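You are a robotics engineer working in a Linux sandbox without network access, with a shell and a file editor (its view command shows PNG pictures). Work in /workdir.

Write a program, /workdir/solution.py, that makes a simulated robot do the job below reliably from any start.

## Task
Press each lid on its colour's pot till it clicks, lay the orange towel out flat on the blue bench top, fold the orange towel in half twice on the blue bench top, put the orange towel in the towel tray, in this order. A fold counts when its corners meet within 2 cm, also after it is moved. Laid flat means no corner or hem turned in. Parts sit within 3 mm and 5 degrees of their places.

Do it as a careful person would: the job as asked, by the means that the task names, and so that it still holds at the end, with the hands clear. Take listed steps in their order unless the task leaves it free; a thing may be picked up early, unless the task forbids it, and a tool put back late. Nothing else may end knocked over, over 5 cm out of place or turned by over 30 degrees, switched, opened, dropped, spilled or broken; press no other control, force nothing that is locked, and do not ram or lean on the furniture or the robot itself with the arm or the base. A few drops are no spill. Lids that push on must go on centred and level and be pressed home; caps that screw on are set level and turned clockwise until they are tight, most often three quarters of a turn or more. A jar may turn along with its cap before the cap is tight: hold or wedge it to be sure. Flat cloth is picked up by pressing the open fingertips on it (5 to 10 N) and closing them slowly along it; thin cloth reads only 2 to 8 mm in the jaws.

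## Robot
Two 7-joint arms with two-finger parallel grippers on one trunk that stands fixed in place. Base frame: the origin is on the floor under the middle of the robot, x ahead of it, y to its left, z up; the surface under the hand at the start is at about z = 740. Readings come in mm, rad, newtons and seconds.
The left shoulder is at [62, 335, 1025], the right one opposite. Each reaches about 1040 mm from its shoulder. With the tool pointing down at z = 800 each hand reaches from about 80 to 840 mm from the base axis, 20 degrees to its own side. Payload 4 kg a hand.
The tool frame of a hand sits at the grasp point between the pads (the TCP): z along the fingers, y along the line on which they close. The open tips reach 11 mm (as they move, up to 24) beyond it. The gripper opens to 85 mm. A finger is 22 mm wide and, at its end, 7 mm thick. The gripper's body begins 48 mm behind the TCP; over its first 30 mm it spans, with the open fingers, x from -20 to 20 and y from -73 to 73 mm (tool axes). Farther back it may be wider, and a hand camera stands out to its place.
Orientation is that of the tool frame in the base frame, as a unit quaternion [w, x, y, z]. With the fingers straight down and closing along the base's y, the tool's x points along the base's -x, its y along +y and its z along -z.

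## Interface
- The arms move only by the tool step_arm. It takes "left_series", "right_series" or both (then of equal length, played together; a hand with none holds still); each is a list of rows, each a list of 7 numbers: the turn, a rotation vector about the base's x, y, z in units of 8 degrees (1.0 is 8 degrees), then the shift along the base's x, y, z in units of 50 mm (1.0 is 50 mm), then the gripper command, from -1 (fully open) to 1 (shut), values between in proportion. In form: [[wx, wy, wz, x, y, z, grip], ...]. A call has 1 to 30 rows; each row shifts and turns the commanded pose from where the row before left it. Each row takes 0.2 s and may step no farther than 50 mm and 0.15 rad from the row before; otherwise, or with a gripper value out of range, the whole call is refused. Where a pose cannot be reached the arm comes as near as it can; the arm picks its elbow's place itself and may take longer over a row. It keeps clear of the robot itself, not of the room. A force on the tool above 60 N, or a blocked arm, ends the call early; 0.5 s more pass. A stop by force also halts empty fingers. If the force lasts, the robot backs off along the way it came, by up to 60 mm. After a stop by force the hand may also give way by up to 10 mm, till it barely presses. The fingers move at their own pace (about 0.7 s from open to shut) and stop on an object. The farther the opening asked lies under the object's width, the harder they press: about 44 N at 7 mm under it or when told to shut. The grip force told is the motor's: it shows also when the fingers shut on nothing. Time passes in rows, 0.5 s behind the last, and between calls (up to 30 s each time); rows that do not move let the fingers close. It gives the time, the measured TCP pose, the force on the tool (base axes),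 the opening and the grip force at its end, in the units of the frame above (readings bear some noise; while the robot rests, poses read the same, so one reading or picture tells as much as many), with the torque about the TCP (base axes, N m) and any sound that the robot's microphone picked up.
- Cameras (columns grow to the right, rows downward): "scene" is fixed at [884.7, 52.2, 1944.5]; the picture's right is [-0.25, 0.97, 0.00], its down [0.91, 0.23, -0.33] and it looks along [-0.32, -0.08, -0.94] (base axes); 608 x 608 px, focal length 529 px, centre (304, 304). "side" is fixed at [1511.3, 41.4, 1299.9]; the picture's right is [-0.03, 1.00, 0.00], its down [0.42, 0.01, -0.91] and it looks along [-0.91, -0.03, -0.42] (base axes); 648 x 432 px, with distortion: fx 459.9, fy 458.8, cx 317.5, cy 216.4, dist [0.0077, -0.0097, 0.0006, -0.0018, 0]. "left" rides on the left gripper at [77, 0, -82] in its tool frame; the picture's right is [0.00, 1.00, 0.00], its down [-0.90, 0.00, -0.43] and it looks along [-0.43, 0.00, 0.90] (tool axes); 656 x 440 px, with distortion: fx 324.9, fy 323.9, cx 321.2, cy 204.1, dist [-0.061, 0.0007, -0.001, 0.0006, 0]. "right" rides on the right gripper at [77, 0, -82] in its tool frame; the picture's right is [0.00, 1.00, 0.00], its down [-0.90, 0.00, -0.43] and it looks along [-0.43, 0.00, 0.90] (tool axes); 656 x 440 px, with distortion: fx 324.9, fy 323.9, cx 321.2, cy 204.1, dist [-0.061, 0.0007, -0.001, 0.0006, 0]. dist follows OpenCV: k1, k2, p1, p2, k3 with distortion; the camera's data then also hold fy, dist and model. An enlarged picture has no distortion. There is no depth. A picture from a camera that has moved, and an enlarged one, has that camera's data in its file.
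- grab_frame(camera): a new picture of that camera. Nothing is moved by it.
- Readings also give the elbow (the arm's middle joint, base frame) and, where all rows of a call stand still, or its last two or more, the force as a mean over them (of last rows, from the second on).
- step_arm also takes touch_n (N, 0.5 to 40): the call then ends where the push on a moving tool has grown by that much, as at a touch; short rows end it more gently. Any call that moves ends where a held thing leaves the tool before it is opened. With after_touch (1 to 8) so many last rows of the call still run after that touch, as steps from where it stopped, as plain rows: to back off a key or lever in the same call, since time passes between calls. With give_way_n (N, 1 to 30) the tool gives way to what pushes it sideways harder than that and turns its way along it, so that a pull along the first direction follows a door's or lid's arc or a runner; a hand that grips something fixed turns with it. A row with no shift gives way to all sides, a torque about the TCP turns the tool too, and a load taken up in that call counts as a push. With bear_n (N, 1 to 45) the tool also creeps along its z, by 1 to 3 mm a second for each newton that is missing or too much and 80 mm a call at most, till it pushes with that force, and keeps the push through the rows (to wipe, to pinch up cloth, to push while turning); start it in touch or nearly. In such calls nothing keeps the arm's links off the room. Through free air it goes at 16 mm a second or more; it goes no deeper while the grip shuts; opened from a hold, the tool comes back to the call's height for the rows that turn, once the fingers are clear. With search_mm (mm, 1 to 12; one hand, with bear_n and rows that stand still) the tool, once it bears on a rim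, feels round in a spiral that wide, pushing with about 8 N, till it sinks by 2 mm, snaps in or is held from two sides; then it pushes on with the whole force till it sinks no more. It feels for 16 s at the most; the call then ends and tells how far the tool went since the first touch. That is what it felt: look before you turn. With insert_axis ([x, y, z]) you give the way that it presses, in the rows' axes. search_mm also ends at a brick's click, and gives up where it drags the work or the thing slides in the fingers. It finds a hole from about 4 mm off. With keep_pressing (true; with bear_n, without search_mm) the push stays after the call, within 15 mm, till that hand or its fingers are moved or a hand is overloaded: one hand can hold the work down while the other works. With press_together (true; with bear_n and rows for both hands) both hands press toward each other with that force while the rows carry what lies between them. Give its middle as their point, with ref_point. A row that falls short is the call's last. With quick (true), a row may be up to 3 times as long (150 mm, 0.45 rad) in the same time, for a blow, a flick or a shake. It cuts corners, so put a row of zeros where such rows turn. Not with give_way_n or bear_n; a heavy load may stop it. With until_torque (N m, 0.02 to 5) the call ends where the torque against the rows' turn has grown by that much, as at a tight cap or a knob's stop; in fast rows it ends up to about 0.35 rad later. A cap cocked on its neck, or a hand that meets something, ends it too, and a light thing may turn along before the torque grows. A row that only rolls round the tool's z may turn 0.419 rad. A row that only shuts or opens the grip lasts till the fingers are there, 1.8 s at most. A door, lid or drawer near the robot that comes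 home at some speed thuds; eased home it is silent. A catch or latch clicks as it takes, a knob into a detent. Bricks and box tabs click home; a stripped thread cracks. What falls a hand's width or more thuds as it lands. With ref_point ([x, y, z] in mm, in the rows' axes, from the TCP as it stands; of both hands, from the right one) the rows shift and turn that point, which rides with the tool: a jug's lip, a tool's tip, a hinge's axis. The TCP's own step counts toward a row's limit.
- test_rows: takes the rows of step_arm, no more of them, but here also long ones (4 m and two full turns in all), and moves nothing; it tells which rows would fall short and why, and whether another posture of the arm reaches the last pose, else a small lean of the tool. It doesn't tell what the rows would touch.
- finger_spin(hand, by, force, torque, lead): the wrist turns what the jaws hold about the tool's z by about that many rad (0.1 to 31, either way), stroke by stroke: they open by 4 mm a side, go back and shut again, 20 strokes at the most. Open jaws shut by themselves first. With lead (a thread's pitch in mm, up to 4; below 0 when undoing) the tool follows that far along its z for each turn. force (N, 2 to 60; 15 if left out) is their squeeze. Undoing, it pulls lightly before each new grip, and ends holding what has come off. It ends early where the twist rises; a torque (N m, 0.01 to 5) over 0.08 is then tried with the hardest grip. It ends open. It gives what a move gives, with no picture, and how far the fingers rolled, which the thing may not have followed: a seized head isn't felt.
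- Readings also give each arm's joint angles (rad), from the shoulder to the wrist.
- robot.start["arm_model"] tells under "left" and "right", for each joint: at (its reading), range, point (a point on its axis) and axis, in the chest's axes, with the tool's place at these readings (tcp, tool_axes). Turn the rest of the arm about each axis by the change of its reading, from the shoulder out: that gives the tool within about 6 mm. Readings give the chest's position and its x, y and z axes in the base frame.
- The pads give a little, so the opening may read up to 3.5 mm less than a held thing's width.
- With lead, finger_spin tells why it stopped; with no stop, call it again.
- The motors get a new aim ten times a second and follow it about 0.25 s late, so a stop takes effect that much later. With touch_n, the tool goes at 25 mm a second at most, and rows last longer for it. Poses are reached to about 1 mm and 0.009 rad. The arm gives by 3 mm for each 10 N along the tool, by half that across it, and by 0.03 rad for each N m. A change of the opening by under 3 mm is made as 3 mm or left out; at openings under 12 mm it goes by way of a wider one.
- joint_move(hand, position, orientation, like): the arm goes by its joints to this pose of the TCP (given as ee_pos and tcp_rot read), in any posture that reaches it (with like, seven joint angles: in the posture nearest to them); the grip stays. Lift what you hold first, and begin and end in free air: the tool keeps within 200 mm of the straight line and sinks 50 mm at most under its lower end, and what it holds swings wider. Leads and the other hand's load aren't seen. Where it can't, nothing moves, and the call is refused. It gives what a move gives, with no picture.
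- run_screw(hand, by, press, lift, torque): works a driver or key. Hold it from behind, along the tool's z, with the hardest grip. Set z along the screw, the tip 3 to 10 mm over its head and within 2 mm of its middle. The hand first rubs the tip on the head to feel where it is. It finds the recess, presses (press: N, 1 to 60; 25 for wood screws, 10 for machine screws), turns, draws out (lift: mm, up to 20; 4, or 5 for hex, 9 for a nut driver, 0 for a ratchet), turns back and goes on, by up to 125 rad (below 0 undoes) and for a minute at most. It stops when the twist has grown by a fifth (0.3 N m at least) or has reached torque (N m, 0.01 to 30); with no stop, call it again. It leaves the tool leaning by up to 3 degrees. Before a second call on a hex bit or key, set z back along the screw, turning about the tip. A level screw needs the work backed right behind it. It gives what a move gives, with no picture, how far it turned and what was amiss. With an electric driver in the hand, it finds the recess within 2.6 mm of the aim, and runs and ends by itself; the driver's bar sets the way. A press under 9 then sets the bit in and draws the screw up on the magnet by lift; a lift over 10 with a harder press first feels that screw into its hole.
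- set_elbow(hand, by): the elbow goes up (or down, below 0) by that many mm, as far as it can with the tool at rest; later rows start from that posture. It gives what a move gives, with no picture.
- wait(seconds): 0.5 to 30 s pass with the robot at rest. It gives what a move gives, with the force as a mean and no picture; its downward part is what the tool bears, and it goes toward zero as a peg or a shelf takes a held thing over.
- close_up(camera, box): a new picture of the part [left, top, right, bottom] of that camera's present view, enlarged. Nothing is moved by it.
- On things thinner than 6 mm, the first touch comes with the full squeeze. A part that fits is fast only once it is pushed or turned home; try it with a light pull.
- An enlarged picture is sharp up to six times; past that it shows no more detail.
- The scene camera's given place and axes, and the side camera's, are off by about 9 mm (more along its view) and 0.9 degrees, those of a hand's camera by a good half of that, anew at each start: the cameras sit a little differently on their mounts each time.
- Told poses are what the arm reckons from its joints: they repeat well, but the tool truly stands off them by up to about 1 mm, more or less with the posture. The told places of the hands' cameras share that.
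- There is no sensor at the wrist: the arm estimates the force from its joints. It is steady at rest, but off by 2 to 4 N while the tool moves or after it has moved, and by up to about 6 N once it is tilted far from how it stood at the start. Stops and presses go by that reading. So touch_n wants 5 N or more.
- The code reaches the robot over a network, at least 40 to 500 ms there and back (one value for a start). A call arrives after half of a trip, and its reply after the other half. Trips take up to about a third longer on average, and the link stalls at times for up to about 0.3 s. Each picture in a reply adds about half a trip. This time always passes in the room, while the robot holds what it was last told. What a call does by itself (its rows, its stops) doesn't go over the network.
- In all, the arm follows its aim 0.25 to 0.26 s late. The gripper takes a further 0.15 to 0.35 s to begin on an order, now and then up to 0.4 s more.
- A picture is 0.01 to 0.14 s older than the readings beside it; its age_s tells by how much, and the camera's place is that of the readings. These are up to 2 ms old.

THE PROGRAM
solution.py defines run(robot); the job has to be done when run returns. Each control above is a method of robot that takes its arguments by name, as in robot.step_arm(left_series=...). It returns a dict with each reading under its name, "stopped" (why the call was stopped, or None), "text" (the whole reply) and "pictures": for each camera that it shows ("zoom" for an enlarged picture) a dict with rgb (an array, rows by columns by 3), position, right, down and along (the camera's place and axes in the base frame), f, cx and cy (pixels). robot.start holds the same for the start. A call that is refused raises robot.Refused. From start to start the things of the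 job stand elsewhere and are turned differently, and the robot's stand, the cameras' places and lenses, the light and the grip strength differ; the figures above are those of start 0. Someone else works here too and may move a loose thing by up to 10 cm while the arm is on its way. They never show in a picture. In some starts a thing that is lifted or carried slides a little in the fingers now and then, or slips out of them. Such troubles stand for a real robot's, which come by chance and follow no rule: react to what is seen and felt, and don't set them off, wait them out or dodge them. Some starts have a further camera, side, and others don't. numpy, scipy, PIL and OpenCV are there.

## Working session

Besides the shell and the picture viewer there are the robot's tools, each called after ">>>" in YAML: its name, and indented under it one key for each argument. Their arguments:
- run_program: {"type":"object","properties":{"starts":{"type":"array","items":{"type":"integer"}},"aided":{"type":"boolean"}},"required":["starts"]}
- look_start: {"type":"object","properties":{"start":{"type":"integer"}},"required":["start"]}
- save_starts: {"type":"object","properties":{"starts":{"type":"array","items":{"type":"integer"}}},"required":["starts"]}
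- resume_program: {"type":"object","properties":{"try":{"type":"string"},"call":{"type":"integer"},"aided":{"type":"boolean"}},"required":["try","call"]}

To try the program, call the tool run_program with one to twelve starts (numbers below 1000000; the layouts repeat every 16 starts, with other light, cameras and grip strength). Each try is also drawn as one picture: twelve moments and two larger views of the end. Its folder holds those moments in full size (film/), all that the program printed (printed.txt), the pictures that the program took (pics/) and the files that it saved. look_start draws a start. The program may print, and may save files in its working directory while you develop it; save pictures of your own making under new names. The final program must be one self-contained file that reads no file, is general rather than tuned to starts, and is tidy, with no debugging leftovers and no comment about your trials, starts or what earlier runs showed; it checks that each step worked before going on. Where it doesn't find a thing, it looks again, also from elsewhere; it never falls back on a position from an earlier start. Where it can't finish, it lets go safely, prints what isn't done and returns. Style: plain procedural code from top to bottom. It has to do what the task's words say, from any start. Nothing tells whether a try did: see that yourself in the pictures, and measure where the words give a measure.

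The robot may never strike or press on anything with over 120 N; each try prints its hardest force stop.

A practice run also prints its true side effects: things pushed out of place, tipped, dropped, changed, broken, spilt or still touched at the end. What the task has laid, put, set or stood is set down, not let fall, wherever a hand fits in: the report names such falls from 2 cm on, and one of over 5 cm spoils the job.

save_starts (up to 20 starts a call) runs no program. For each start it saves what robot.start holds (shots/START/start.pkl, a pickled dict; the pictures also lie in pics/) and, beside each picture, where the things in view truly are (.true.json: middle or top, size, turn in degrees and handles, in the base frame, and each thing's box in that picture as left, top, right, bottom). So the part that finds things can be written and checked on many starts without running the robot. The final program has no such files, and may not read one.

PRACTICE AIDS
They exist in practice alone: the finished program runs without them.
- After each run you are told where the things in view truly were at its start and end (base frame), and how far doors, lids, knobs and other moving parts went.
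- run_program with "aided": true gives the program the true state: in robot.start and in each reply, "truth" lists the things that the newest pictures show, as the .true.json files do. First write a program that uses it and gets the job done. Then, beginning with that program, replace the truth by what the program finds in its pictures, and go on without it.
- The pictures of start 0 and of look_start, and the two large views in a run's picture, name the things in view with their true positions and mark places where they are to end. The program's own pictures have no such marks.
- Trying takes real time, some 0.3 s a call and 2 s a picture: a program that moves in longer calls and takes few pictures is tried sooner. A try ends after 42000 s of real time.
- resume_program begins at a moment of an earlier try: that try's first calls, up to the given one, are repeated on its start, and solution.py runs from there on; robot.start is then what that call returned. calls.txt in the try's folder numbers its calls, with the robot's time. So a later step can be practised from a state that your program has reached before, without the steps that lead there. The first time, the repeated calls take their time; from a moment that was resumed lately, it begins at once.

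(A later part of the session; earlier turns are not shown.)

```bash
cd /workdir; python3 dev/story.py '112*' | cut -c1-400; for d in runs/112*; do echo $d; grep -h "^## past hem\|^## meet\|REPORT slant\|^## slack" $d/trace.txt | cut -c1-220; done
```

```text
== 112_start138
164 t246 tray [672 253] 0 [299 237]
167 t252 strip 371.0 [-319 131]
   170 overview hems 86 184 sides 160 127 diag 91 245 top 795.0 open 0.28  [1, 18, 1, 1]
170 t254 ACTION 0 []
   179 t277 pinch r c3@24 flaw 0.6 w 2.9 lean 0 tw -172
184 t292 keeper right True 2.9 [1.1]
   193 t316 pinch l c1@32 flaw 1.3 w 2.3 lean 0 tw 124
   taut False 384 
   202 raise_elbow<lay_as_triangle<take_hem_by_ right hand out of reach, approached as far as the arm can: row 1
   205 peaks [('0.4', '0.11', '332'), ('0.6', '0.98', '193'), ('1.7', '-0.82', '26')]
   213 t361 pinch l c2@21 flaw 0.6 w 2.3 lean 10 tw -178
   taut True 217 
   227 overview hems 290 266 sides 331 355 diag 456 426 top 748.0 open 0.78  [2, 1, -91, -95]
      shape [536 -112] -2 [330.9 284.9] [4.8 5.3] [3.5 1.3 2.5 2.8] 1.6
227 t392 ACTION draw
   237 overview hems 288 291 sides 435 436 diag 522 524 top 749.0 open 0.99  [2, 1, 1, 1]
      shape [609 -96] 0 [431.3 288.5] [6.7 4.7] [4.4 1.3 7.1 3.2] 1.4
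241 t428 STAGE flat
   253 t460 pinch l c2@196 flaw  w 2.3 lean 4 tw 180
   253 t460 pinch r c3@198 flaw  w 2.3 lean 4 tw -180
   262 overview hems 296 292 sides 5 2 diag 296 292 top 750.0 open 0.52  [1, 1, 2, 2]
262 t484 STAGE fold1
      shape [509 -36] 90 [292.6 209.4] [0.5 1.2] [3.5 3.5 0.2 0.3] 1.3
   273 t506 pinch r c3@40 flaw  w 4.7 lean 6 tw 180
   273 t506 pinch l c0@204 flaw  w 2.3 lean 12 tw 82
   299 overview hems 15 19 sides 2 8 diag 21 13 top 763.0 open 0.25  [3, 2, 2, 4]
299 t542 STAGE fold2
      shape [539 -63] -2 [210.8 139.4] [1.2 3.2] [2.5 1.9 3.1 0.2] 3.2
307 t561 tray [672 247] 0 [300 227]
   314 t575 pinch l c0@226 flaw  w 8.1 lean 6 tw 90
   324 overview hems 4 9 sides 4 6 diag 7 8 top 775.0 open 0.25  [9, 7, 6, 12]
      shape [670 261] 6 [206 142.6] [1.4 9] [1.5 2.1 4.9 7] 2.2
324 t594 STAGE tray
== 112_start139
144 t214 tray [454 345] 6 [300 228]
147 t218 strip 271.0 [-321 210]
   153 overview hems 81 184 sides 165 144 diag 104 245 top 800.0 open 0.24  [1, 11, 1, 1]
153 t222 ACTION 0 []
   162 t246 pinch r c3@50 flaw 0.9 w 2.4 lean 0 tw -165
167 t260 keeper right False 2.4 [2.4]
   175 t281 pinch l c1@21 flaw 2.6 w 2.8 lean 0 tw 90
   taut False 389 
   184 raise_elbow<lay_as_triangle<take_hem_by_ right hand out of reach, approached as far as the arm can: row 1
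   187 peaks [('0.3', '-0.05', '272'), ('1.4', '-0.77', '44'), ('1.6', '0.45', '383')]
   198 overview hems 130 126 sides 226 237 diag 110 340 top 780.0 open 0.32  [1, 5, 1, 8]
198 t326 ACTION 0 []
   207 t350 pinch r c0@20 flaw 0.3 w 2.4 lean 0 tw 176
212 t364 keeper right True 2.4 [2.0, 1.8]
   220 t379 pinch l c2@34 flaw 1.9 w 0.0 lean 0 tw 90
   224 t389 pinch l c2@37 flaw  w 1.2 lean 1 tw 90
   taut False 389 
   233 raise_elbow<lay_as_triangle<take_hem_by_ right hand out of reach, approached as far as the arm can: row 1
   236 peaks [('0.7', '-0.01', '353'), ('1.4', '0.2', '360'), ('2.0', '0.38', '22')]
   244 overview hems 275 282 sides 360 214 diag 475 162 top 771.0 open 0.48  [1, 21, 1, 1]
244 t433 ACTION 0 [[(([408, 42]), 0.8), (([634, 200]), 2.0)]]
   250 t456 pinch l c2@28 flaw  w 10.8 lean 0 tw 0
   250 t456 pinch r c3@29 flaw  w 2.4 lean 0 tw -163
   taut False 256 
   264 overview hems 289 288 sides 351 335 diag 447 449 top 750.0 open 0.75  [1, 1, -109, -107]
      shape [429 -60] 1 [319.4 286.9] [12.3 9.2] [3.4 1 0.3 5.2] 1.5
264 t487 ACTION draw
   274 overview hems 288 294 sides 435 434 diag 524 522 top 750.0 open 1.0  [1, 1, 1, 1]
      shape [523 -50] -1 [431.6 290.2] [2.4 3.5] [5 5.8 1.7 2.6] 1.3
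278 t519 STAGE flat
   290 t545 pinch l c2@195 flaw  w 2.4 lean 4 tw -180
   290 t545 pinch r c3@199 flaw  w 2.4 lean 4 tw -180
   299 overview hems 295 295 sides 6 5 diag 299 291 top 753.0 open 0.51  [1, 1, 2, 1]
299 t567 STAGE fold1
      shape [463 -21] 90 [293.9 209.2] [4.2 1.6] [6.7 4.6 1 0.1] 1.4
   312 t598 pinch r c0@41 flaw  w 5.2 lean 6 tw -180
   312 t598 pinch l c0@206 flaw  w 2.4 lean 6 tw 82
   338 overview hems 18 10 sides 4 14 diag 7 22 top 758.0 open 0.27  [1, 1, 1, 3]
338 t630 STAGE fold2
      shape [470 -49] 1 [218.2 146.7] [23.4 11.5] [0.4 2.5 11.6 8.3] 2.6
338 t630 LOST ['see_to_towel', 'fold_again']
   344 overview hems 18 10 sides 4 14 diag 7 22 top 758.0 open 0.27  [1, 1, 1, 3]
      shape [470 -48] 1 [218.2 145.8] [24.9 11.7] [0.5 2.5 11.5 9.1] 2.6
344 t644 ACTION 0 []
   353 t667 pinch r c3@18 flaw 1.1 w 3.2 lean 0 tw -171
   371 overview hems 162 109 sides 9 71 diag 110 164 top 791.0 open 0.25  [1, 1, 5, 1]
== 112_start140
172 t322 tray [666 258] -6 [301 240]
175 t327 strip 370.0 [-322 124]
   181 overview hems 91 192 sides 163 112 diag 112 246 top 800.0 open 0.24  [1, 18, 1, 1]
181 t333 ACTION 0 []
   190 t362 pinch r c3@29 flaw 0.5 w 2.3 lean 0 tw -172
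195 t381 keeper right True 2.3 [0.5, 1.8, 3.1]
   203 t402 pinch l c1@70 flaw 0.3 w 2.0 lean 1 tw 134
   taut True 368 
   212 raise_elbow<lay_as_triangle<take_hem_by_ right hand out of reach, approached as far as the arm can: row 1
   215 peaks [('0.4', '1.0', '221'), ('0.5', '-0.06', '341'), ('1.1', '0.3', '401')]
   223 t451 pinch l c2@23 flaw 0.5 w 2.3 lean 4 tw -179
   taut False 254 
   237 overview hems 289 291 sides 352 355 diag 456 459 top 752.0 open 0.8  [12, 1, -92, -94]
      shape [540 -99] 0 [333.6 286.5] [3.3 8] [7.1 2 1.8 3] 1.3
237 t486 ACTION draw
   247 overview hems 285 295 sides 431 434 diag 518 524 top 753.0 open 0.99  [13, 1, 2, 1]
      shape [608 -100] 0 [432.4 288.4] [2 3.8] [6.4 4.4 2.8 0.1] 1.4
251 t524 STAGE flat
   257 undisturbed 0.899
   261 overview hems 285 295 sides 431 434 diag 518 524 top 753.0 open 0.99  [13, 1, 2, 1]
      shape [608 -99] 0 [432.5 288.5] [1.6 4.5] [6.4 4.7 2.8 0.2] 1.3
   267 undisturbed 0.915
   274 t579 pinch l c2@197 flaw  w 2.3 lean 4 tw 180
   274 t579 pinch r c3@198 flaw  w 2.3 lean 4 tw 180
   283 overview hems 295 296 sides 3 5 diag 298 293 top 753.0 open 0.51  [1, 2, 5, 2]
283 t604 STAGE fold1
      shape [507 -43] 90 [292.7 209] [3.9 1.8] [5 3.2 1.1 0.7] 1.2
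   294 t630 pinch r c3@40 flaw  w 4.9 lean 6 tw 180
   294 t630 pinch l c0@202 flaw  w 2.3 lean 11 tw 82
   320 overview hems 13 7 sides 5 16 diag 8 18 top 761.0 open 0.25  [1, 1, 1, 3]
320 t674 STAGE fold2
      shape [513 -86] -2 [215.3 141.7] [16.4 3] [0.3 1.7 2.7 10.1] 3.0
320 t674 LOST ['see_to_towel', 'fold_again']
   326 overview hems 13 7 sides 5 16 diag 8 18 top 761.0 open 0.25  [1, 1, 1, 3]
      shape [513 -87] -2 [215.9 141.1] [17.9 4.2] [0.5 2.1 2.6 12] 2.8
326 t689 ACTION 0 []
   336 t722 pinch r c1@19 flaw 0.6 w 3.2 lean 0 tw -180
   351 overview hems 124 131 sides 14 25 diag 127 131 top 793.0 open 0.27  [2, 1, 1, 1]
351 t770 ACTION 0 []
   360 t795 pinch l c2@47 flaw 0.9 w 3.2 lean 0 tw 162
365 t811 keeper left False 3.2 [1.4, 0.5, 2.5]
   375 overview hems 118 36 sides 238 278 diag 274 247 top 793.0 open 0.24  [11, 1, 7, 1]
== 112_start141
149 t242 tray [573 150] 4 [300 240]
152 t246 strip 373.0 [-420 20]
   160 overview hems 92 205 sides 159 99 diag 100 246 top 799.0 open 0.27  [1, 27, 1, 1]
160 t268 ACTION 0 []
   168 t288 pinch l c1@2 flaw 1.1 w 6.9 lean 16 tw -7
173 t303 keeper left False 5.5 [0.7, 2.5]
   184 overview hems 26 158 sides 276 105 diag 129 250 top 797.0 open 0.28  [11, 13, 1, 4]
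184 t325 ACTION 0 []
   192 t348 pinch r c3@24 flaw 0.5 w 2.3 lean 0 tw 0
197 t362 keeper right True 2.3 [1.6, 2.8]
   208 t397 pinch l c1@31 flaw 1.0 w 6.4 lean 12 tw 137
   taut False 386 
   217 raise_elbow<lay_as_triangle<take_hem_by_ right hand out of reach, approached as far as the arm can: row 1
   220 peaks [('0.5', '0.98', '222'), ('0.8', '0.04', '309'), ('1.7', '-0.73', '42')]
   228 t442 pinch l c2@24 flaw 0.4 w 2.3 lean 20 tw -179
   taut False 258 
   242 overview hems 267 289 sides 355 336 diag 455 429 top 769.0 open 0.78  [9, 29, -91, -93]
      shape [542 -195] 0 [330.6 284.3] [11.9 6.4] [22.1 0.6 1.7 5.7] 2.8
242 t480 ACTION draw
   252 overview hems 260 295 sides 436 411 diag 521 490 top 769.0 open 0.98  [9, 29, 1, 1]
      shape [611 -194] -2 [429.6 288.5] [14 10.8] [15.5 1.9 5.1 3.3] 2.6
252 t506 ACTION smooth
252 t506 strokes -1 []
252 t506 strokes 1 ['left']
   258 smoothed hems 286 296 sides 435 424 diag 520 517 top 762.0 open 1.0  [8, 22, 1, 1]
   262 overview hems 286 296 sides 435 425 diag 520 518 top 762.0 open 1.0  [8, 22, 1, 1]
      shape [618 -189] -1 [430.1 288.4] [6.8 9.6] [3.2 1.7 4.6 1.1] 1.3
265 t539 STAGE flat
   278 t571 pinch l c1@194 flaw  w 2.3 lean 4 tw -180
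   278 t571 pinch r c3@199 flaw  w 2.3 lean 4 tw -180
   287 overview hems 295 296 sides 4 3 diag 295 296 top 755.0 open 0.51  [1, 1, 2, 4]
287 t594 STAGE fold1
      shape [511 -146] -90 [292.1 208.1] [5.3 2.4] [1.1 0.5 4.3 3.1] 1.3
   300 t623 pinch r c3@40 flaw  w 4.8 lean 6 tw -180
   300 t623 pinch l c0@202 flaw  w 2.3 lean 27 tw 82
   326 overview hems 21 24 sides 16 30 diag 14 7 top 762.0 open 0.26  [4, 8, 1, 9]
326 t664 STAGE fold2
      shape [511 -180] -2 [211.3 147.3] [1.4 0.2] [2.1 0.8 10.1 0.1] 1.5
326 t664 LOST ['see_to_towel', 'fold_again']
   332 overview hems 21 24 sides 16 30 diag 14 7 top 762.0 open 0.26  [4, 8, 1, 9]
      shape [510 -180] -2 [208.1 146.3] [0.1 0.4] [1.7 0.5 10.3 0.1] 1.6
332 t677 ACTION 0 []
   341 t699 pinch r c0@16 flaw 1.1 w 3.9 lean 0 tw -170
   358 overview hems 147 144 sides 33 41 diag 111 180 top 796.0 open 0.25  [1, 3, 1, 1]
== 112_start143
144 t224 tray [597 354] 27 [300 228]
147 t228 strip 318.0 [-320 179]
   150 overview hems 86 212 sides 185 103 diag 95 268 top 802.0 open 0.28  [1, 6, 1, 1]
150 t231 ACTION 0 []
   159 t260 pinch r c3@23 flaw 0.4 w 2.3 lean 0 tw -176
164 t277 keeper right True 2.3 [0.5, 2.0, 3.3]
   172 t296 pinch l c1@50 flaw 0.5 w 2.0 lean 0 tw 131
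   taut False 389 
   181 raise_elbow<lay_as_triangle<take_hem_by_ right hand out of reach, approached as far as the arm can: row 1
   184 peaks [('0.5', '-0.02', '346'), ('0.6', '0.99', '241'), ('0.9', '0.48', '425')]
   192 t341 pinch l c2@24 flaw 0.5 w 2.3 lean 0 tw -179
   taut False 257 
   206 overview hems 292 292 sides 357 351 diag 457 461 top 752.0 open 0.81  [12, 2, -93, -95]
      shape [486 -70] 0 [333.1 287.7] [2.5 1.3] [3 0.2 0.6 1.8] 1.4
206 t374 ACTION draw
   216 overview hems 289 296 sides 434 435 diag 523 525 top 752.0 open 1.0  [12, 2, 1, 2]
      shape [556 -71] 1 [432.2 289.1] [0.6 4.7] [2.4 3.2 1.9 0.5] 1.5
220 t408 STAGE flat
   232 t436 pinch l c2@196 flaw  w 2.3 lean 4 tw 180
   232 t436 pinch r c3@197 flaw  w 2.3 lean 4 tw 180
   241 overview hems 295 298 sides 5 4 diag 297 296 top 751.0 open 0.51  [1, 1, 2, 5]
241 t459 STAGE fold1
      shape [462 -21] 90 [292.1 209.1] [3.1 0.3] [3.4 1.2 0.3 0.5] 1.3
   254 t488 pinch r c0@40 flaw  w 5.9 lean 6 tw -180
   254 t488 pinch l c0@205 flaw  w 3.2 lean 6 tw 82
   271 t513 pinch r c0@40 flaw  w 3.2 lean 6 tw 180
   288 t537 pinch r c3@41 flaw  w 4.9 lean 6 tw -180
   314 overview hems 13 30 sides 5 38 diag 25 8 top 771.0 open 0.26  [1, 1, 2, 3]
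314 t574 STAGE fold2
      shape [459 -47] 1 [210.6 145.9] [4.4 6] [7.5 3.7 11.5 2.9] 2.7
314 t574 LOST ['see_to_towel', 'fold_again']
   320 overview hems 13 30 sides 5 38 diag 25 8 top 771.0 open 0.26  [1, 1, 2, 3]
      shape [456 -46] 1 [205.7 145.3] [10.7 5.6] [5.4 2.5 12 4] 2.1
320 t587 ACTION 0 []
   329 t614 pinch r c3@25 flaw 1.6 w 2.3 lean 0 tw -157
334 t628 keeper right False 2.3 [2.5, 2.6]
   342 t650 pinch l c1@33 flaw 2.0 w 4.3 lean 0 tw 90
   taut True 353 
   351 raise_elbow<lay_as_triangle<take_hem_by_ right hand out of reach, approached as far as the arm can: row 1
   354 peaks [('0.4', '0.02', '347'), ('0.6', '1.0', '228'), ('1.2', '-0.99', '41')]
   362 t696 pinch l c2@23 flaw 0.5 w 2.3 lean 0 tw 180
   taut False 256 
   376 overview hems 283 288 sides 343 344 diag 447 446 top 757.0 open 0.76  [17, 1, -106, -108]
      shape [479 -74] 1 [324.9 286.6] [0.7 3.3] [4.7 2.6 0.5 4.6] 1.4
376 t728 ACTION draw
== 112_start144
158 t219 tray [635 303] -7 [300 240]
161 t222 strip 320.0 [-371 165]
   167 overview hems 125 209 sides 189 91 diag 107 287 top 807.0 open 0.31  [1, 3, 1, 1]
167 t227 ACTION 0 []
   176 t249 pinch r c3@27 flaw 0.4 w 2.5 lean 0 tw -177
181 t266 keeper right True 2.5 [2.0, 1.8]
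   189 t286 pinch l c1@79 flaw 2.0 w 2.8 lean 0 tw 90
   taut False 386 
   198 raise_elbow<lay_as_triangle<take_hem_by_ right hand out of reach, approached as far as the arm can: row 1
   201 peaks [('0.5', '-0.09', '335'), ('0.7', '0.99', '233'), ('1.7', '0.5', '387')]
   209 t327 pinch l c2@23 flaw 0.6 w 2.5 lean 0 tw -179
   taut False 250 
   223 overview hems 293 285 sides 352 354 diag 452 461 top 748.0 open 0.79  [6, 1, -97, -91]
      shape [488 -104] 3 [331.7 285.2] [1.5 9.7] [5.1 1.2 2.4 4.1] 1.8
223 t357 ACTION draw
   233 overview hems 289 293 sides 436 434 diag 520 526 top 747.0 open 1.0  [6, 1, 1, 1]
      shape [558 -107] 1 [432.3 287.9] [1.4 3.4] [3.2 1.8 5 1.9] 1.5
237 t388 STAGE flat
   249 t409 pinch l c2@197 flaw  w 2.5 lean 4 tw 180
   249 t409 pinch r c0@200 flaw  w 2.5 lean 4 tw 180
   258 overview hems 294 295 sides 6 3 diag 296 293 top 750.0 open 0.51  [1, 1, 2, 3]
258 t431 STAGE fold1
      shape [464 -20] -90 [292.1 208.7] [1.6 0.7] [0.8 0.4 2.4 4.1] 1.4
   269 t450 pinch r c3@39 flaw  w 4.3 lean 6 tw 180
   269 t450 pinch l c0@204 flaw  w 2.5 lean 6 tw 82
   295 overview hems 11 5 sides 4 12 diag 2 11 top 765.0 open 0.26  [2, 1, 1, 5]
295 t483 STAGE fold2
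      shape [471 -84] 7 [218.1 144.9] [14.7 17.5] [1.1 2.1 6 23.8] 3.2
295 t483 LOST ['see_to_towel', 'fold_again']
   301 overview hems 11 5 sides 4 12 diag 2 11 top 765.0 open 0.26  [2, 1, 1, 5]
      shape [471 -83] 7 [217.7 143.6] [17.3 13.1] [1.3 1.4 7.1 21.6] 3.1
301 t496 ACTION 0 []
   310 t520 pinch r c3@13 flaw 0.4 w 2.5 lean 0 tw -174
315 t535 keeper right True 2.5 [0.8, 1.6]
   323 t554 pinch l c1@55 flaw 0.3 w 1.9 lean 0 tw 134
   taut True 369 
   332 raise_elbow<lay_as_triangle<take_hem_by_ right hand out of reach, approached as far as the arm can: row 1
   335 peaks [('0.4', '-0.12', '336'), ('0.7', '0.99', '243'), ('1.5', '-0.93', '34')]
   343 t593 pinch l c2@23 flaw 0.6 w 2.5 lean 0 tw -179
   taut False 259 
   357 overview hems 295 279 sides 344 358 diag 460 446 top 751.0 open 0.79  [11, 1, -92, -104]
      shape [486 -102] -2 [331.5 284.6] [7.5 7.4] [2.4 0.8 0.5 2.8] 1.5
357 t623 ACTION draw
   367 overview hems 290 295 sides 435 437 diag 523 527 top 751.0 open 1.0  [11, 1, 1, 2]
      shape [557 -105] 0 [432.1 288.1] [3.6 8.6] [0.7 2.6 4.4 1.2] 1.4
371 t655 STAGE flat
   383 t680 pinch l c2@197 flaw  w 2.5 lean 4 tw -180
   383 t680 pinch r c3@200 flaw  w 2.5 lean 4 tw -180
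   392 overview hems 297 294 sides 4 4 diag 296 295 top 750.0 open 0.52  [1, 1, 3, 4]
392 t702 STAGE fold1
      shape [467 -20] -90 [292.3 209] [1.2 0.9] [1 1.1 2.4 4.1] 1.3
   403 t722 pinch r c3@40 flaw  w 5.3 lean 6 tw 180
   403 t722 pinch l c0@205 flaw  w 2.8 lean 6 tw 82
== 112_start146
203 t312 tray [601 434] 12 [300 239]
206 t317 strip 322.0 [-220 287]
   212 overview hems 123 224 sides 200 91 diag 97 303 top 795.0 open 0.3  [1, 12, 4, 1]
< truncated lines 275-364 >
...f reach, approached as far as the arm can: row 1
   371 peaks [('0.5', '0.92', '284'), ('0.6', '0.84', '303'), ('0.6', '-0.05', '140')]
== 112_start151
169 t294 tray [624 357] -11 [301 239]
172 t298 strip 320.0 [-271 210]
   178 overview hems 87 183 sides 163 114 diag 87 249 top 800.0 open 0.28  [1, 13, 1, 1]
178 t304 ACTION 0 []
   187 t327 pinch r c3@43 flaw 0.6 w 1.7 lean 6 tw -175
192 t344 keeper right True 1.7 [0.5, 2.5]
   200 t362 pinch l c1@48 flaw 0.4 w 2.0 lean 0 tw 132
   taut False 390 
   209 raise_elbow<lay_as_triangle<take_hem_by_ right hand out of reach, approached as far as the arm can: row 1
   212 peaks [('0.5', '-0.05', '328'), ('0.6', '0.97', '203'), ('0.7', '0.71', '411')]
   220 t405 pinch l c2@22 flaw 0.5 w 2.3 lean 0 tw -177
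   taut False 254 
   234 overview hems 293 286 sides 350 356 diag 464 449 top 749.0 open 0.8  [9, 2, -93, -97]
      shape [485 -33] -1 [332.1 288.6] [3.9 2] [3.1 0.4 1 2.9] 1.7
234 t439 ACTION draw
   244 overview hems 290 293 sides 432 436 diag 526 520 top 749.0 open 1.0  [9, 2, 1, 9]
      shape [559 -29] -1 [432.1 290.1] [0.5 4] [2.6 2.6 3.6 2.2] 1.8
248 t474 STAGE flat
   260 t504 pinch l c2@196 flaw  w 2.3 lean 4 tw 180
   260 t504 pinch r c3@193 flaw  w 2.0 lean 4 tw -180
   269 overview hems 296 293 sides 11 3 diag 298 291 top 750.0 open 0.5  [1, 1, 3, 10]
269 t528 STAGE fold1
      shape [464 -20] 90 [293.1 208.5] [0.5 2.9] [4.1 1.5 1.7 0.1] 1.4
   279 t548 pinch r c3@36 flaw  w 5.3 lean 6 tw 180
   279 t548 pinch l c3@190 flaw  w 2.3 lean 6 tw 82
   305 overview hems 3 22 sides 16 20 diag 18 19 top 758.0 open 0.26  [3, 1, 1, 18]
305 t588 STAGE fold2
      shape [462 -26] 1 [212.9 141.6] [2.2 8.6] [1.7 3.4 3.2 11.2] 3.2
309 t598 LOST ['see_to_towel', 'fold_again']
   315 overview hems 3 22 sides 16 20 diag 18 19 top 758.0 open 0.26  [3, 1, 1, 18]
      shape [461 -27] 1 [211.8 140.7] [13.6 7.7] [0.5 2.1 3.3 17.5] 3.0
315 t610 ACTION 0 []
   325 t641 pinch r c3@17 flaw 0.5 w 3.3 lean 0 tw -177
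   340 overview hems 130 109 sides 20 96 diag 112 142 top 791.0 open 0.24  [1, 1, 6, 1]
340 t684 ACTION 0 []
   350 t715 pinch r c1@119 flaw 0.7 w 2.6 lean 0 tw 1
   366 overview hems 32 161 sides 104 112 diag 107 135 top 802.0 open 0.22  [7, 1, 1, 1]
366 t762 ACTION 0 []
   376 t794 pinch r c0@30 flaw 0.9 w 2.6 lean 0 tw 173
== 112_start152
152 t225 tray [530 254] 24 [300 241]
155 t228 strip 221.0 [-370 83]
   163 overview hems 86 191 sides 176 128 diag 105 259 top 800.0 open 0.26  [1, 15, 1, 1]
163 t250 ACTION 0 []
   172 t273 pinch r c3@23 flaw 0.5 w 2.5 lean 0 tw -179
177 t290 keeper right True 2.5 [0.4, 1.4, 0.6]
   185 t310 pinch l c1@43 flaw 0.4 w 2.2 lean 0 tw 134
   taut False 390 
   194 raise_elbow<lay_as_triangle<take_hem_by_ right hand out of reach, approached as far as the arm can: row 1
   197 peaks [('0.6', '0.99', '235'), ('1.0', '0.25', '340'), ('1.1', '0.54', '409')]
   205 t350 pinch l c2@23 flaw 0.5 w 2.5 lean 0 tw -180
   taut False 256 
   219 overview hems 287 292 sides 394 388 diag 483 490 top 751.0 open 0.89  [10, 2, -48, -50]
      shape [407 -144] 0 [382.1 288.6] [1.5 0.6] [3.3 2.5 1.2 2.4] 1.4
219 t381 ACTION draw
   229 overview hems 278 298 sides 436 436 diag 523 523 top 756.0 open 0.99  [10, 1, 1, 1]
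      shape [522 -142] -1 [432.2 289.4] [13.6 4.7] [6.3 1.7 4.3 3.8] 2.9
232 t411 STAGE flat
   244 t439 pinch l c2@197 flaw  w 2.5 lean 4 tw 180
   244 t439 pinch r c3@199 flaw  w 2.5 lean 4 tw 180
   253 overview hems 293 298 sides 6 8 diag 295 296 top 756.0 open 0.51  [1, 1, 2, 2]
253 t460 STAGE fold1
      shape [464 -84] 90 [291.8 208.9] [2.4 0.6] [2.5 3.2 1.6 0.2] 1.3
   263 t477 pinch r c0@38 flaw  w 3.2 lean 6 tw -180
   263 t477 pinch l c0@200 flaw  w 2.5 lean 11 tw 82
   289 overview hems 11 22 sides 6 23 diag 22 5 top 771.0 open 0.26  [3, 1, 1, 3]
289 t511 STAGE fold2
      shape [469 -122] 2 [207 140.8] [2.1 21.9] [0.6 0.5 7.7 0.7] 1.8
289 t511 LOST ['see_to_towel', 'fold_again']
   295 overview hems 11 22 sides 6 23 diag 22 5 top 771.0 open 0.26  [3, 1, 1, 3]
      shape [468 -121] 2 [206.5 142.6] [0.2 27.3] [0.5 1.8 9.1 1.5] 2.2
295 t524 ACTION 0 []
   303 t537 pinch r c0@11 flaw 0.8 w 4.0 lean 0 tw -175
   317 overview hems 132 158 sides 5 60 diag 158 131 top 799.0 open 0.25  [1, 1, 3, 6]
317 t571 ACTION 0 []
   325 t584 pinch r c2@105 flaw 0.8 w 10.1 lean 1 tw 16
   339 overview hems 44 219 sides 86 104 diag 138 129 top 804.0 open 0.29  [1, 3, 1, 6]
339 t625 ACTION 0 []
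   340 cross<travel right hand out of reach, approached as far as the arm can: row 8 (row 8: joint 4 at its end (1 is at the shoulder); short by 9.
   341 raise_elbow<travel<look<take_corner left hand out of reach, approached as far as the arm can: row 1
   342 raise_elbow<travel<look<take_corner right hand out of reach, approached as far as the arm can: row 1
   343 cross<travel right hand out of reach, approached as far as the arm can: row 1 (row 1: joint 4 at its end (1 is at the shoulder); short by 19
344 t632 USED joint_move it found no way there; nothing moved
   351 t650 pinch r c2@95 flaw 1.0 w 3.2 lean 0 tw -160
   365 overview hems 38 212 sides 56 133 diag 167 85 top 785.0 open 0.25  [1, 16, 1, 3]
365 t686 ACTION 0 []
   374 t709 pinch r c3@34 flaw 1.3 w 5.8 lean 0 tw 11
== 112_start153
147 t214 tray [591 323] -5 [300 225]
150 t216 tray [592 330] -5 [300 239]
153 t220 strip 321.0 [-369 198]
   159 overview hems 92 194 sides 158 81 diag 66 248 top 799.0 open 0.29  [1, 18, 1, 1]
159 t226 ACTION 0 []
   168 t254 pinch r c3@19 flaw 0.8 w 2.4 lean 0 tw -165
173 t269 keeper right True 1.9 [0.8, 1.4]
   181 t286 pinch l c1@63 flaw 0.6 w 1.9 lean 0 tw 141
   taut True 360 
   190 raise_elbow<lay_as_triangle<take_hem_by_ right hand out of reach, approached as far as the arm can: row 1
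   193 peaks [('0.4', '0.75', '396'), ('0.5', '0.22', '347'), ('1.2', '0.78', '47')]
   201 overview hems 236 213 sides 360 255 diag 149 417 top 787.0 open 0.56  [1, 1, 3, 7]
201 t329 ACTION 0 []
   210 t351 pinch r c0@23 flaw 0.3 w 2.4 lean 0 tw 174
215 t366 keeper right True 2.4 [2.5, 2.0]
   223 t387 pinch l c2@19 flaw 2.6 w 2.4 lean 0 tw 90
   taut False 391 
   232 raise_elbow<lay_as_triangle<take_hem_by_ right hand out of reach, approached as far as the arm can: row 1
   235 peaks [('0.4', '1.0', '232'), ('1.1', '-0.31', '391'), ('1.5', '-0.9', '30')]
   243 t427 pinch l c1@21 flaw 0.3 w 2.4 lean 0 tw -179
   taut False 258 
   257 overview hems 290 262 sides 333 345 diag 463 409 top 757.0 open 0.79  [-93, -90, 1, 16]
      shape [494 -82] 1 [323.9 288.3] [3.4 0] [4.3 2.4 0.6 21] 1.4
257 t456 ACTION draw
   267 overview hems 296 257 sides 411 436 diag 528 481 top 757.0 open 1.0  [1, 1, 1, 16]
      shape [559 -93] 2 [432.1 289.7] [2.8 7.5] [2.8 2.7 5.2 20.1] 1.4
267 t479 ACTION smooth
267 t479 strokes -1 []
267 t479 strokes 1 ['right']
   273 smoothed hems 296 273 sides 426 436 diag 528 504 top 761.0 open 1.0  [1, 1, 1, 21]
   277 overview hems 296 273 sides 427 436 diag 528 504 top 761.0 open 1.0  [1, 1, 1, 21]
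      shape [559 -93] 2 [432.7 289.5] [2.1 10.2] [2.5 3.1 5.7 6.3] 1.6
281 t514 STAGE flat
   293 t540 pinch l c1@197 flaw  w 2.4 lean 4 tw -180
   293 t540 pinch r c3@192 flaw  w 2.4 lean 4 tw 180
   302 overview hems 296 296 sides 10 14 diag 306 286 top 756.0 open 0.52  [1, 1, 1, 1]
302 t563 STAGE fold1
      shape [472 -16] 89 [299.2 217] [8.5 0.2] [10 5.1 0.6 6.7] 1.2
   313 t582 pinch r c0@41 flaw  w 4.1 lean 6 tw 180
   313 t582 pinch l c3@213 flaw  w 1.9 lean 6 tw 82
   339 overview hems 26 27 sides 18 35 diag 10 19 top 760.0 open 0.26  [6, 1, 1, 4]
339 t616 STAGE fold2
      shape [461 -70] -3 [218.9 148.1] [0.3 7.3] [0.2 1.3 5.7 0.5] 1.6
339 t616 LOST ['see_to_towel', 'fold_again']
   345 overview hems 26 27 sides 18 35 diag 10 19 top 760.0 open 0.26  [6, 1, 1, 4]
      shape [459 -70] -3 [215.3 147.4] [3 10.1] [1.6 1.1 6.2 1.4] 1.5
345 t628 ACTION 0 []
   354 t653 pinch r c3@11 flaw 0.9 w 2.4 lean 0 tw -162
359 t667 keeper right False 2.4 [2.1, 1.4, 0.7]
   371 overview hems 118 61 sides 141 88 diag 198 52 top 790.0 open 0.27  [8, 16, 1, 8]
371 t695 ACTION 0 []
   379 t713 pinch r c3@16 flaw 0.8 w 2.4 lean 0 tw -164
384 t727 keeper right True 2.4 [1.9, 2.2]
== 112_start155
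144 t209 tray [455 349] 5 [300 241]
147 t215 strip 272.0 [-319 215]
   153 overview hems 81 184 sides 165 144 diag 104 245 top 800.0 open 0.24  [1, 11, 1, 1]
153 t221 ACTION 0 []
   162 t248 pinch r c3@49 flaw 1.0 w 2.4 lean 0 tw -161
167 t263 keeper right False 2.4 [1.2, 3.2, 2.0]
   175 t281 pinch l c1@11 flaw 1.3 w 3.2 lean 0 tw 168
   taut True 342 
   184 raise_elbow<lay_as_triangle<take_hem_by_ right hand out of reach, approached as far as the arm can: row 1
   187 peaks [('0.5', '0.02', '285'), ('1.1', '0.26', '177'), ('1.2', '-0.16', '33')]
   195 overview hems 173 145 sides 244 224 diag 114 271 top 787.0 open 0.36  [1, 1, 1, 32]
195 t323 ACTION 0 []
   204 t343 pinch r c0@21 flaw 0.5 w 2.4 lean 0 tw 177
209 t357 keeper right True 2.4 [0.8, 3.3]
   217 t374 pinch l c2@50 flaw 0.5 w 2.0 lean 0 tw 132
   taut False 393 
   226 raise_elbow<lay_as_triangle<take_hem_by_ right hand out of reach, approached as far as the arm can: row 1
   229 peaks [('0.4', '0.99', '234'), ('0.5', '-0.01', '345'), ('1.4', '-0.79', '93')]
   237 t417 pinch l c1@22 flaw 0.3 w 2.4 lean 0 tw 177
   taut False 258 
   251 overview hems 292 283 sides 355 355 diag 464 449 top 751.0 open 0.8  [-92, -92, 2, 7]
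      shape [448 -48] 2 [323.2 288] [1.1 1.1] [3.6 1.5 1.4 6.5] 1.6
251 t448 ACTION 0 [[(([608, 97]), 0.6), (([609, -183]), 0.7)], [(([609, -183]), 0.7), (([608, 97]), 0.6)]]
   257 t465 pinch l c2@28 flaw  w 2.4 lean 6 tw -179
   257 t465 pinch r c3@21 flaw  w 2.4 lean 6 tw 176
   taut False 257 
   271 overview hems 294 291 sides 352 350 diag 462 452 top 747.0 open 0.77  [2, 1, -107, -108]
      shape [433 -60] -1 [325.6 289.7] [2.7 6.7] [3.1 2.6 0.4 3.8] 1.5
271 t494 ACTION draw
   281 overview hems 291 294 sides 436 437 diag 530 521 top 747.0 open 1.0  [2, 1, 1, 1]
      shape [521 -48] -1 [432.7 289.7] [0 1] [3.2 3.4 3.4 2.3] 1.5
285 t526 STAGE flat
   297 t558 pinch l c2@199 flaw  w 2.4 lean 4 tw -180
   297 t558 pinch r c3@198 flaw  w 2.4 lean 4 tw -180
   306 overview hems 296 296 sides 5 6 diag 301 291 top 753.0 open 0.51  [1, 1, 2, 2]
306 t579 STAGE fold1
      shape [467 -18] 89 [294.2 208.9] [3.1 1.2] [2.6 4.1 1.2 0.4] 1.7
   319 t606 pinch r c3@35 flaw  w 10.8 lean 6 tw 180
   319 t606 pinch l c3@207 flaw  w 2.4 lean 6 tw 82
   336 t628 pinch r c3@39 flaw  w 5.2 lean 6 tw 180
   362 overview hems 17 18 sides 8 30 diag 14 16 top 783.0 open 0.25  [2, 1, 1, 4]
362 t662 STAGE fold2
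      shape [469 -41] 9 [208 144.4] [17.9 27.9] [9.5 9.4 6.7 14.8] 6.5
362 t662 LOST ['see_to_towel', 'fold_again']
   368 overview hems 17 18 sides 8 30 diag 14 16 top 783.0 open 0.25  [2, 1, 1, 4]
      shape [469 -42] 9 [206.7 143.6] [22.4 26.4] [8.5 9.5 6.8 17.5] 5.6
368 t675 ACTION 0 []
   377 t701 pinch r c3@13 flaw 0.4 w 2.4 lean 0 tw 180
382 t715 keeper right True 2.4 [1.4, 1.6, 1.6]
runs/112_start138
## slack [('left', 2.9, 3.0)]
## past hem 3.1
## REPORT slant hems 288 291 sides 435 436 diag 522 524 top 749.0 open 0.99 [[826, -243, 2], [831, 45, 1], [395, 51, 1], [391, -240, 1]]
## slack [('left', 3.1, 3.0)]
## meet 8.9 142.9
## past hem 1.8
## REPORT slant hems 15 19 sides 2 8 diag 21 13 top 763.0 open 0.25 [[449, -136, 3], [434, -133, 2], [431, -126, 2], [447, -136, 4]]
## meet 10.8 148.6
runs/112_start139
## past hem 5.5
## REPORT slant hems 288 294 sides 435 434 diag 524 522 top 750.0 open 1.0 [[740, -201, 1], [743, 87, 1], [309, 97, 1], [305, -197, 1]]
## slack [('right', 5.2, 14.1), ('left', 2.8, 2.6)]
## slack [('right', 6.8, 3.8)]
## slack [('right', 5.6, 12.2)]
## meet 29.8 153.8
runs/112_start140
## past hem 0.4
## REPORT slant hems 285 295 sides 431 434 diag 518 524 top 753.0 open 0.99 [[822, -242, 13], [828, 43, 1], [394, 49, 2], [391, -246, 1]]
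## slack [('right', 2.9, 3.5)]
## slack [('left', 2.3, 9.1)]
## meet 24.2 145.1
## slack [('right', 4.1, 5.5)]
## slack [('left', 3.5, 3.2)]
runs/112_start141
## slack [('left', 6.0, 5.6)]
## slack [('left', 4.8, 16.6)]
## slack [('left', 5.3, 13.8)]
## past hem 0.0
## REPORT slant hems 286 296 sides 435 425 diag 520 518 top 762.0 open 1.0 [[830, -336, 8], [831, -50, 22], [407, -33, 1], [395, -329, 1]]
## slack [('left', 3.2, 2.1)]
## slack [('left', 9.9, 18.5)]
## slack [('left', 9.2, 19.9)]
## slack [('left', 8.7, 21.9)]
## meet 38.5 153.1
## slack [('right', 4.4, 3.8)]
runs/112_start143
## past hem 4.1
## REPORT slant hems 289 296 sides 434 435 diag 523 525 top 752.0 open 1.0 [[777, -215, 12], [774, 74, 2], [339, 71, 1], [343, -225, 2]]
## slack [('right', 6.5, 5.9), ('left', 3.6, 4.8)]
## slack [('right', 5.6, 15.0)]
## slack [('right', 5.6, 13.2)]
## meet 40.5 150.0
runs/112_start144
## past hem 0.0
## REPORT slant hems 289 293 sides 436 434 diag 520 526 top 747.0 open 1.0 [[777, -246, 6], [775, 43, 1], [341, 38, 1], [341, -255, 1]]
## slack [('right', 8.1, 11.9)]
## meet 61.7 146.7
## past hem 3.8
## REPORT slant hems 290 295 sides 435 437 diag 523 527 top 751.0 open 1.0 [[775, -249, 11], [778, 41, 1], [341, 43, 1], [340, -252, 2]]
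## slack [('right', 5.9, 6.1)]
runs/112_start146
## past hem 5.9
## REPORT slant hems 290 295 sides 435 433 diag 526 521 top 747.0 open 1.0 [[779, 177, 1], [779, -113, 1], [346, -121, 6], [344, 174, 2]]
## slack [('left', 2.9, 8.1)]
## meet 22.8 194.9
## past hem 9.0
## REPORT slant hems 294 275 sides 428 407 diag 505 505 top 764.0 open 0.96 [[750, 174, 1], [760, -120, 1], [354, -138, 24], [324, 135, 5]]
runs/112_start150
## slack [('left', 8.5, 14.0)]
## slack [('left', 6.8, 11.5)]
## past hem 6.1
## REPORT slant hems 274 295 sides 430 437 diag 522 515 top 755.0 open 0.99 [[743, -171, 12], [743, 103, 1], [306, 115, 1], [313, -180, 5]]
runs/112_start151
## past hem 5.8
## REPORT slant hems 290 293 sides 432 436 diag 526 520 top 749.0 open 1.0 [[775, -179, 9], [782, 111, 2], [346, 125, 1], [343, -168, 9]]
## meet 9.2 150.5
## past hem 16.4
## REPORT slant hems 3 22 sides 16 20 diag 18 19 top 758.0 open 0.26 [[366, -104, 3], [366, -106, 1], [359, -87, 1], [367, -98, 18]]
## slack [('right', 4.0, 10.8)]
## slack [('right', 3.3, 9.2)]
## slack [('right', 3.6, 6.5)]
runs/112_start152
## past hem 0.0
## REPORT slant hems 278 298 sides 436 436 diag 523 523 top 756.0 open 0.99 [[739, -286, 10], [745, -8, 1], [309, 11, 1], [303, -287, 1]]
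## meet 25.1 152.7
## slack [('right', 6.5, 14.2)]
runs/112_start153
## past hem 0.7
## REPORT slant hems 296 273 sides 427 436 diag 528 504 top 761.0 open 1.0 [[346, -248, 1], [341, 48, 1], [777, 57, 1], [771, -215, 21]]
## slack [('left', 2.4, 7.7)]
## meet 36.8 158.4
runs/112_start155
## past hem 2.9
## REPORT slant hems 291 294 sides 436 437 diag 530 521 top 747.0 open 1.0 [[738, -197, 2], [740, 94, 1], [303, 105, 1], [302, -189, 1]]
## slack [('right', 10.8, 25.4), ('left', 3.2, 12.6)]
## slack [('right', 10.4, 25.5)]
## slack [('right', 10.4, 27.6)]
## meet 25.0 159.8
```

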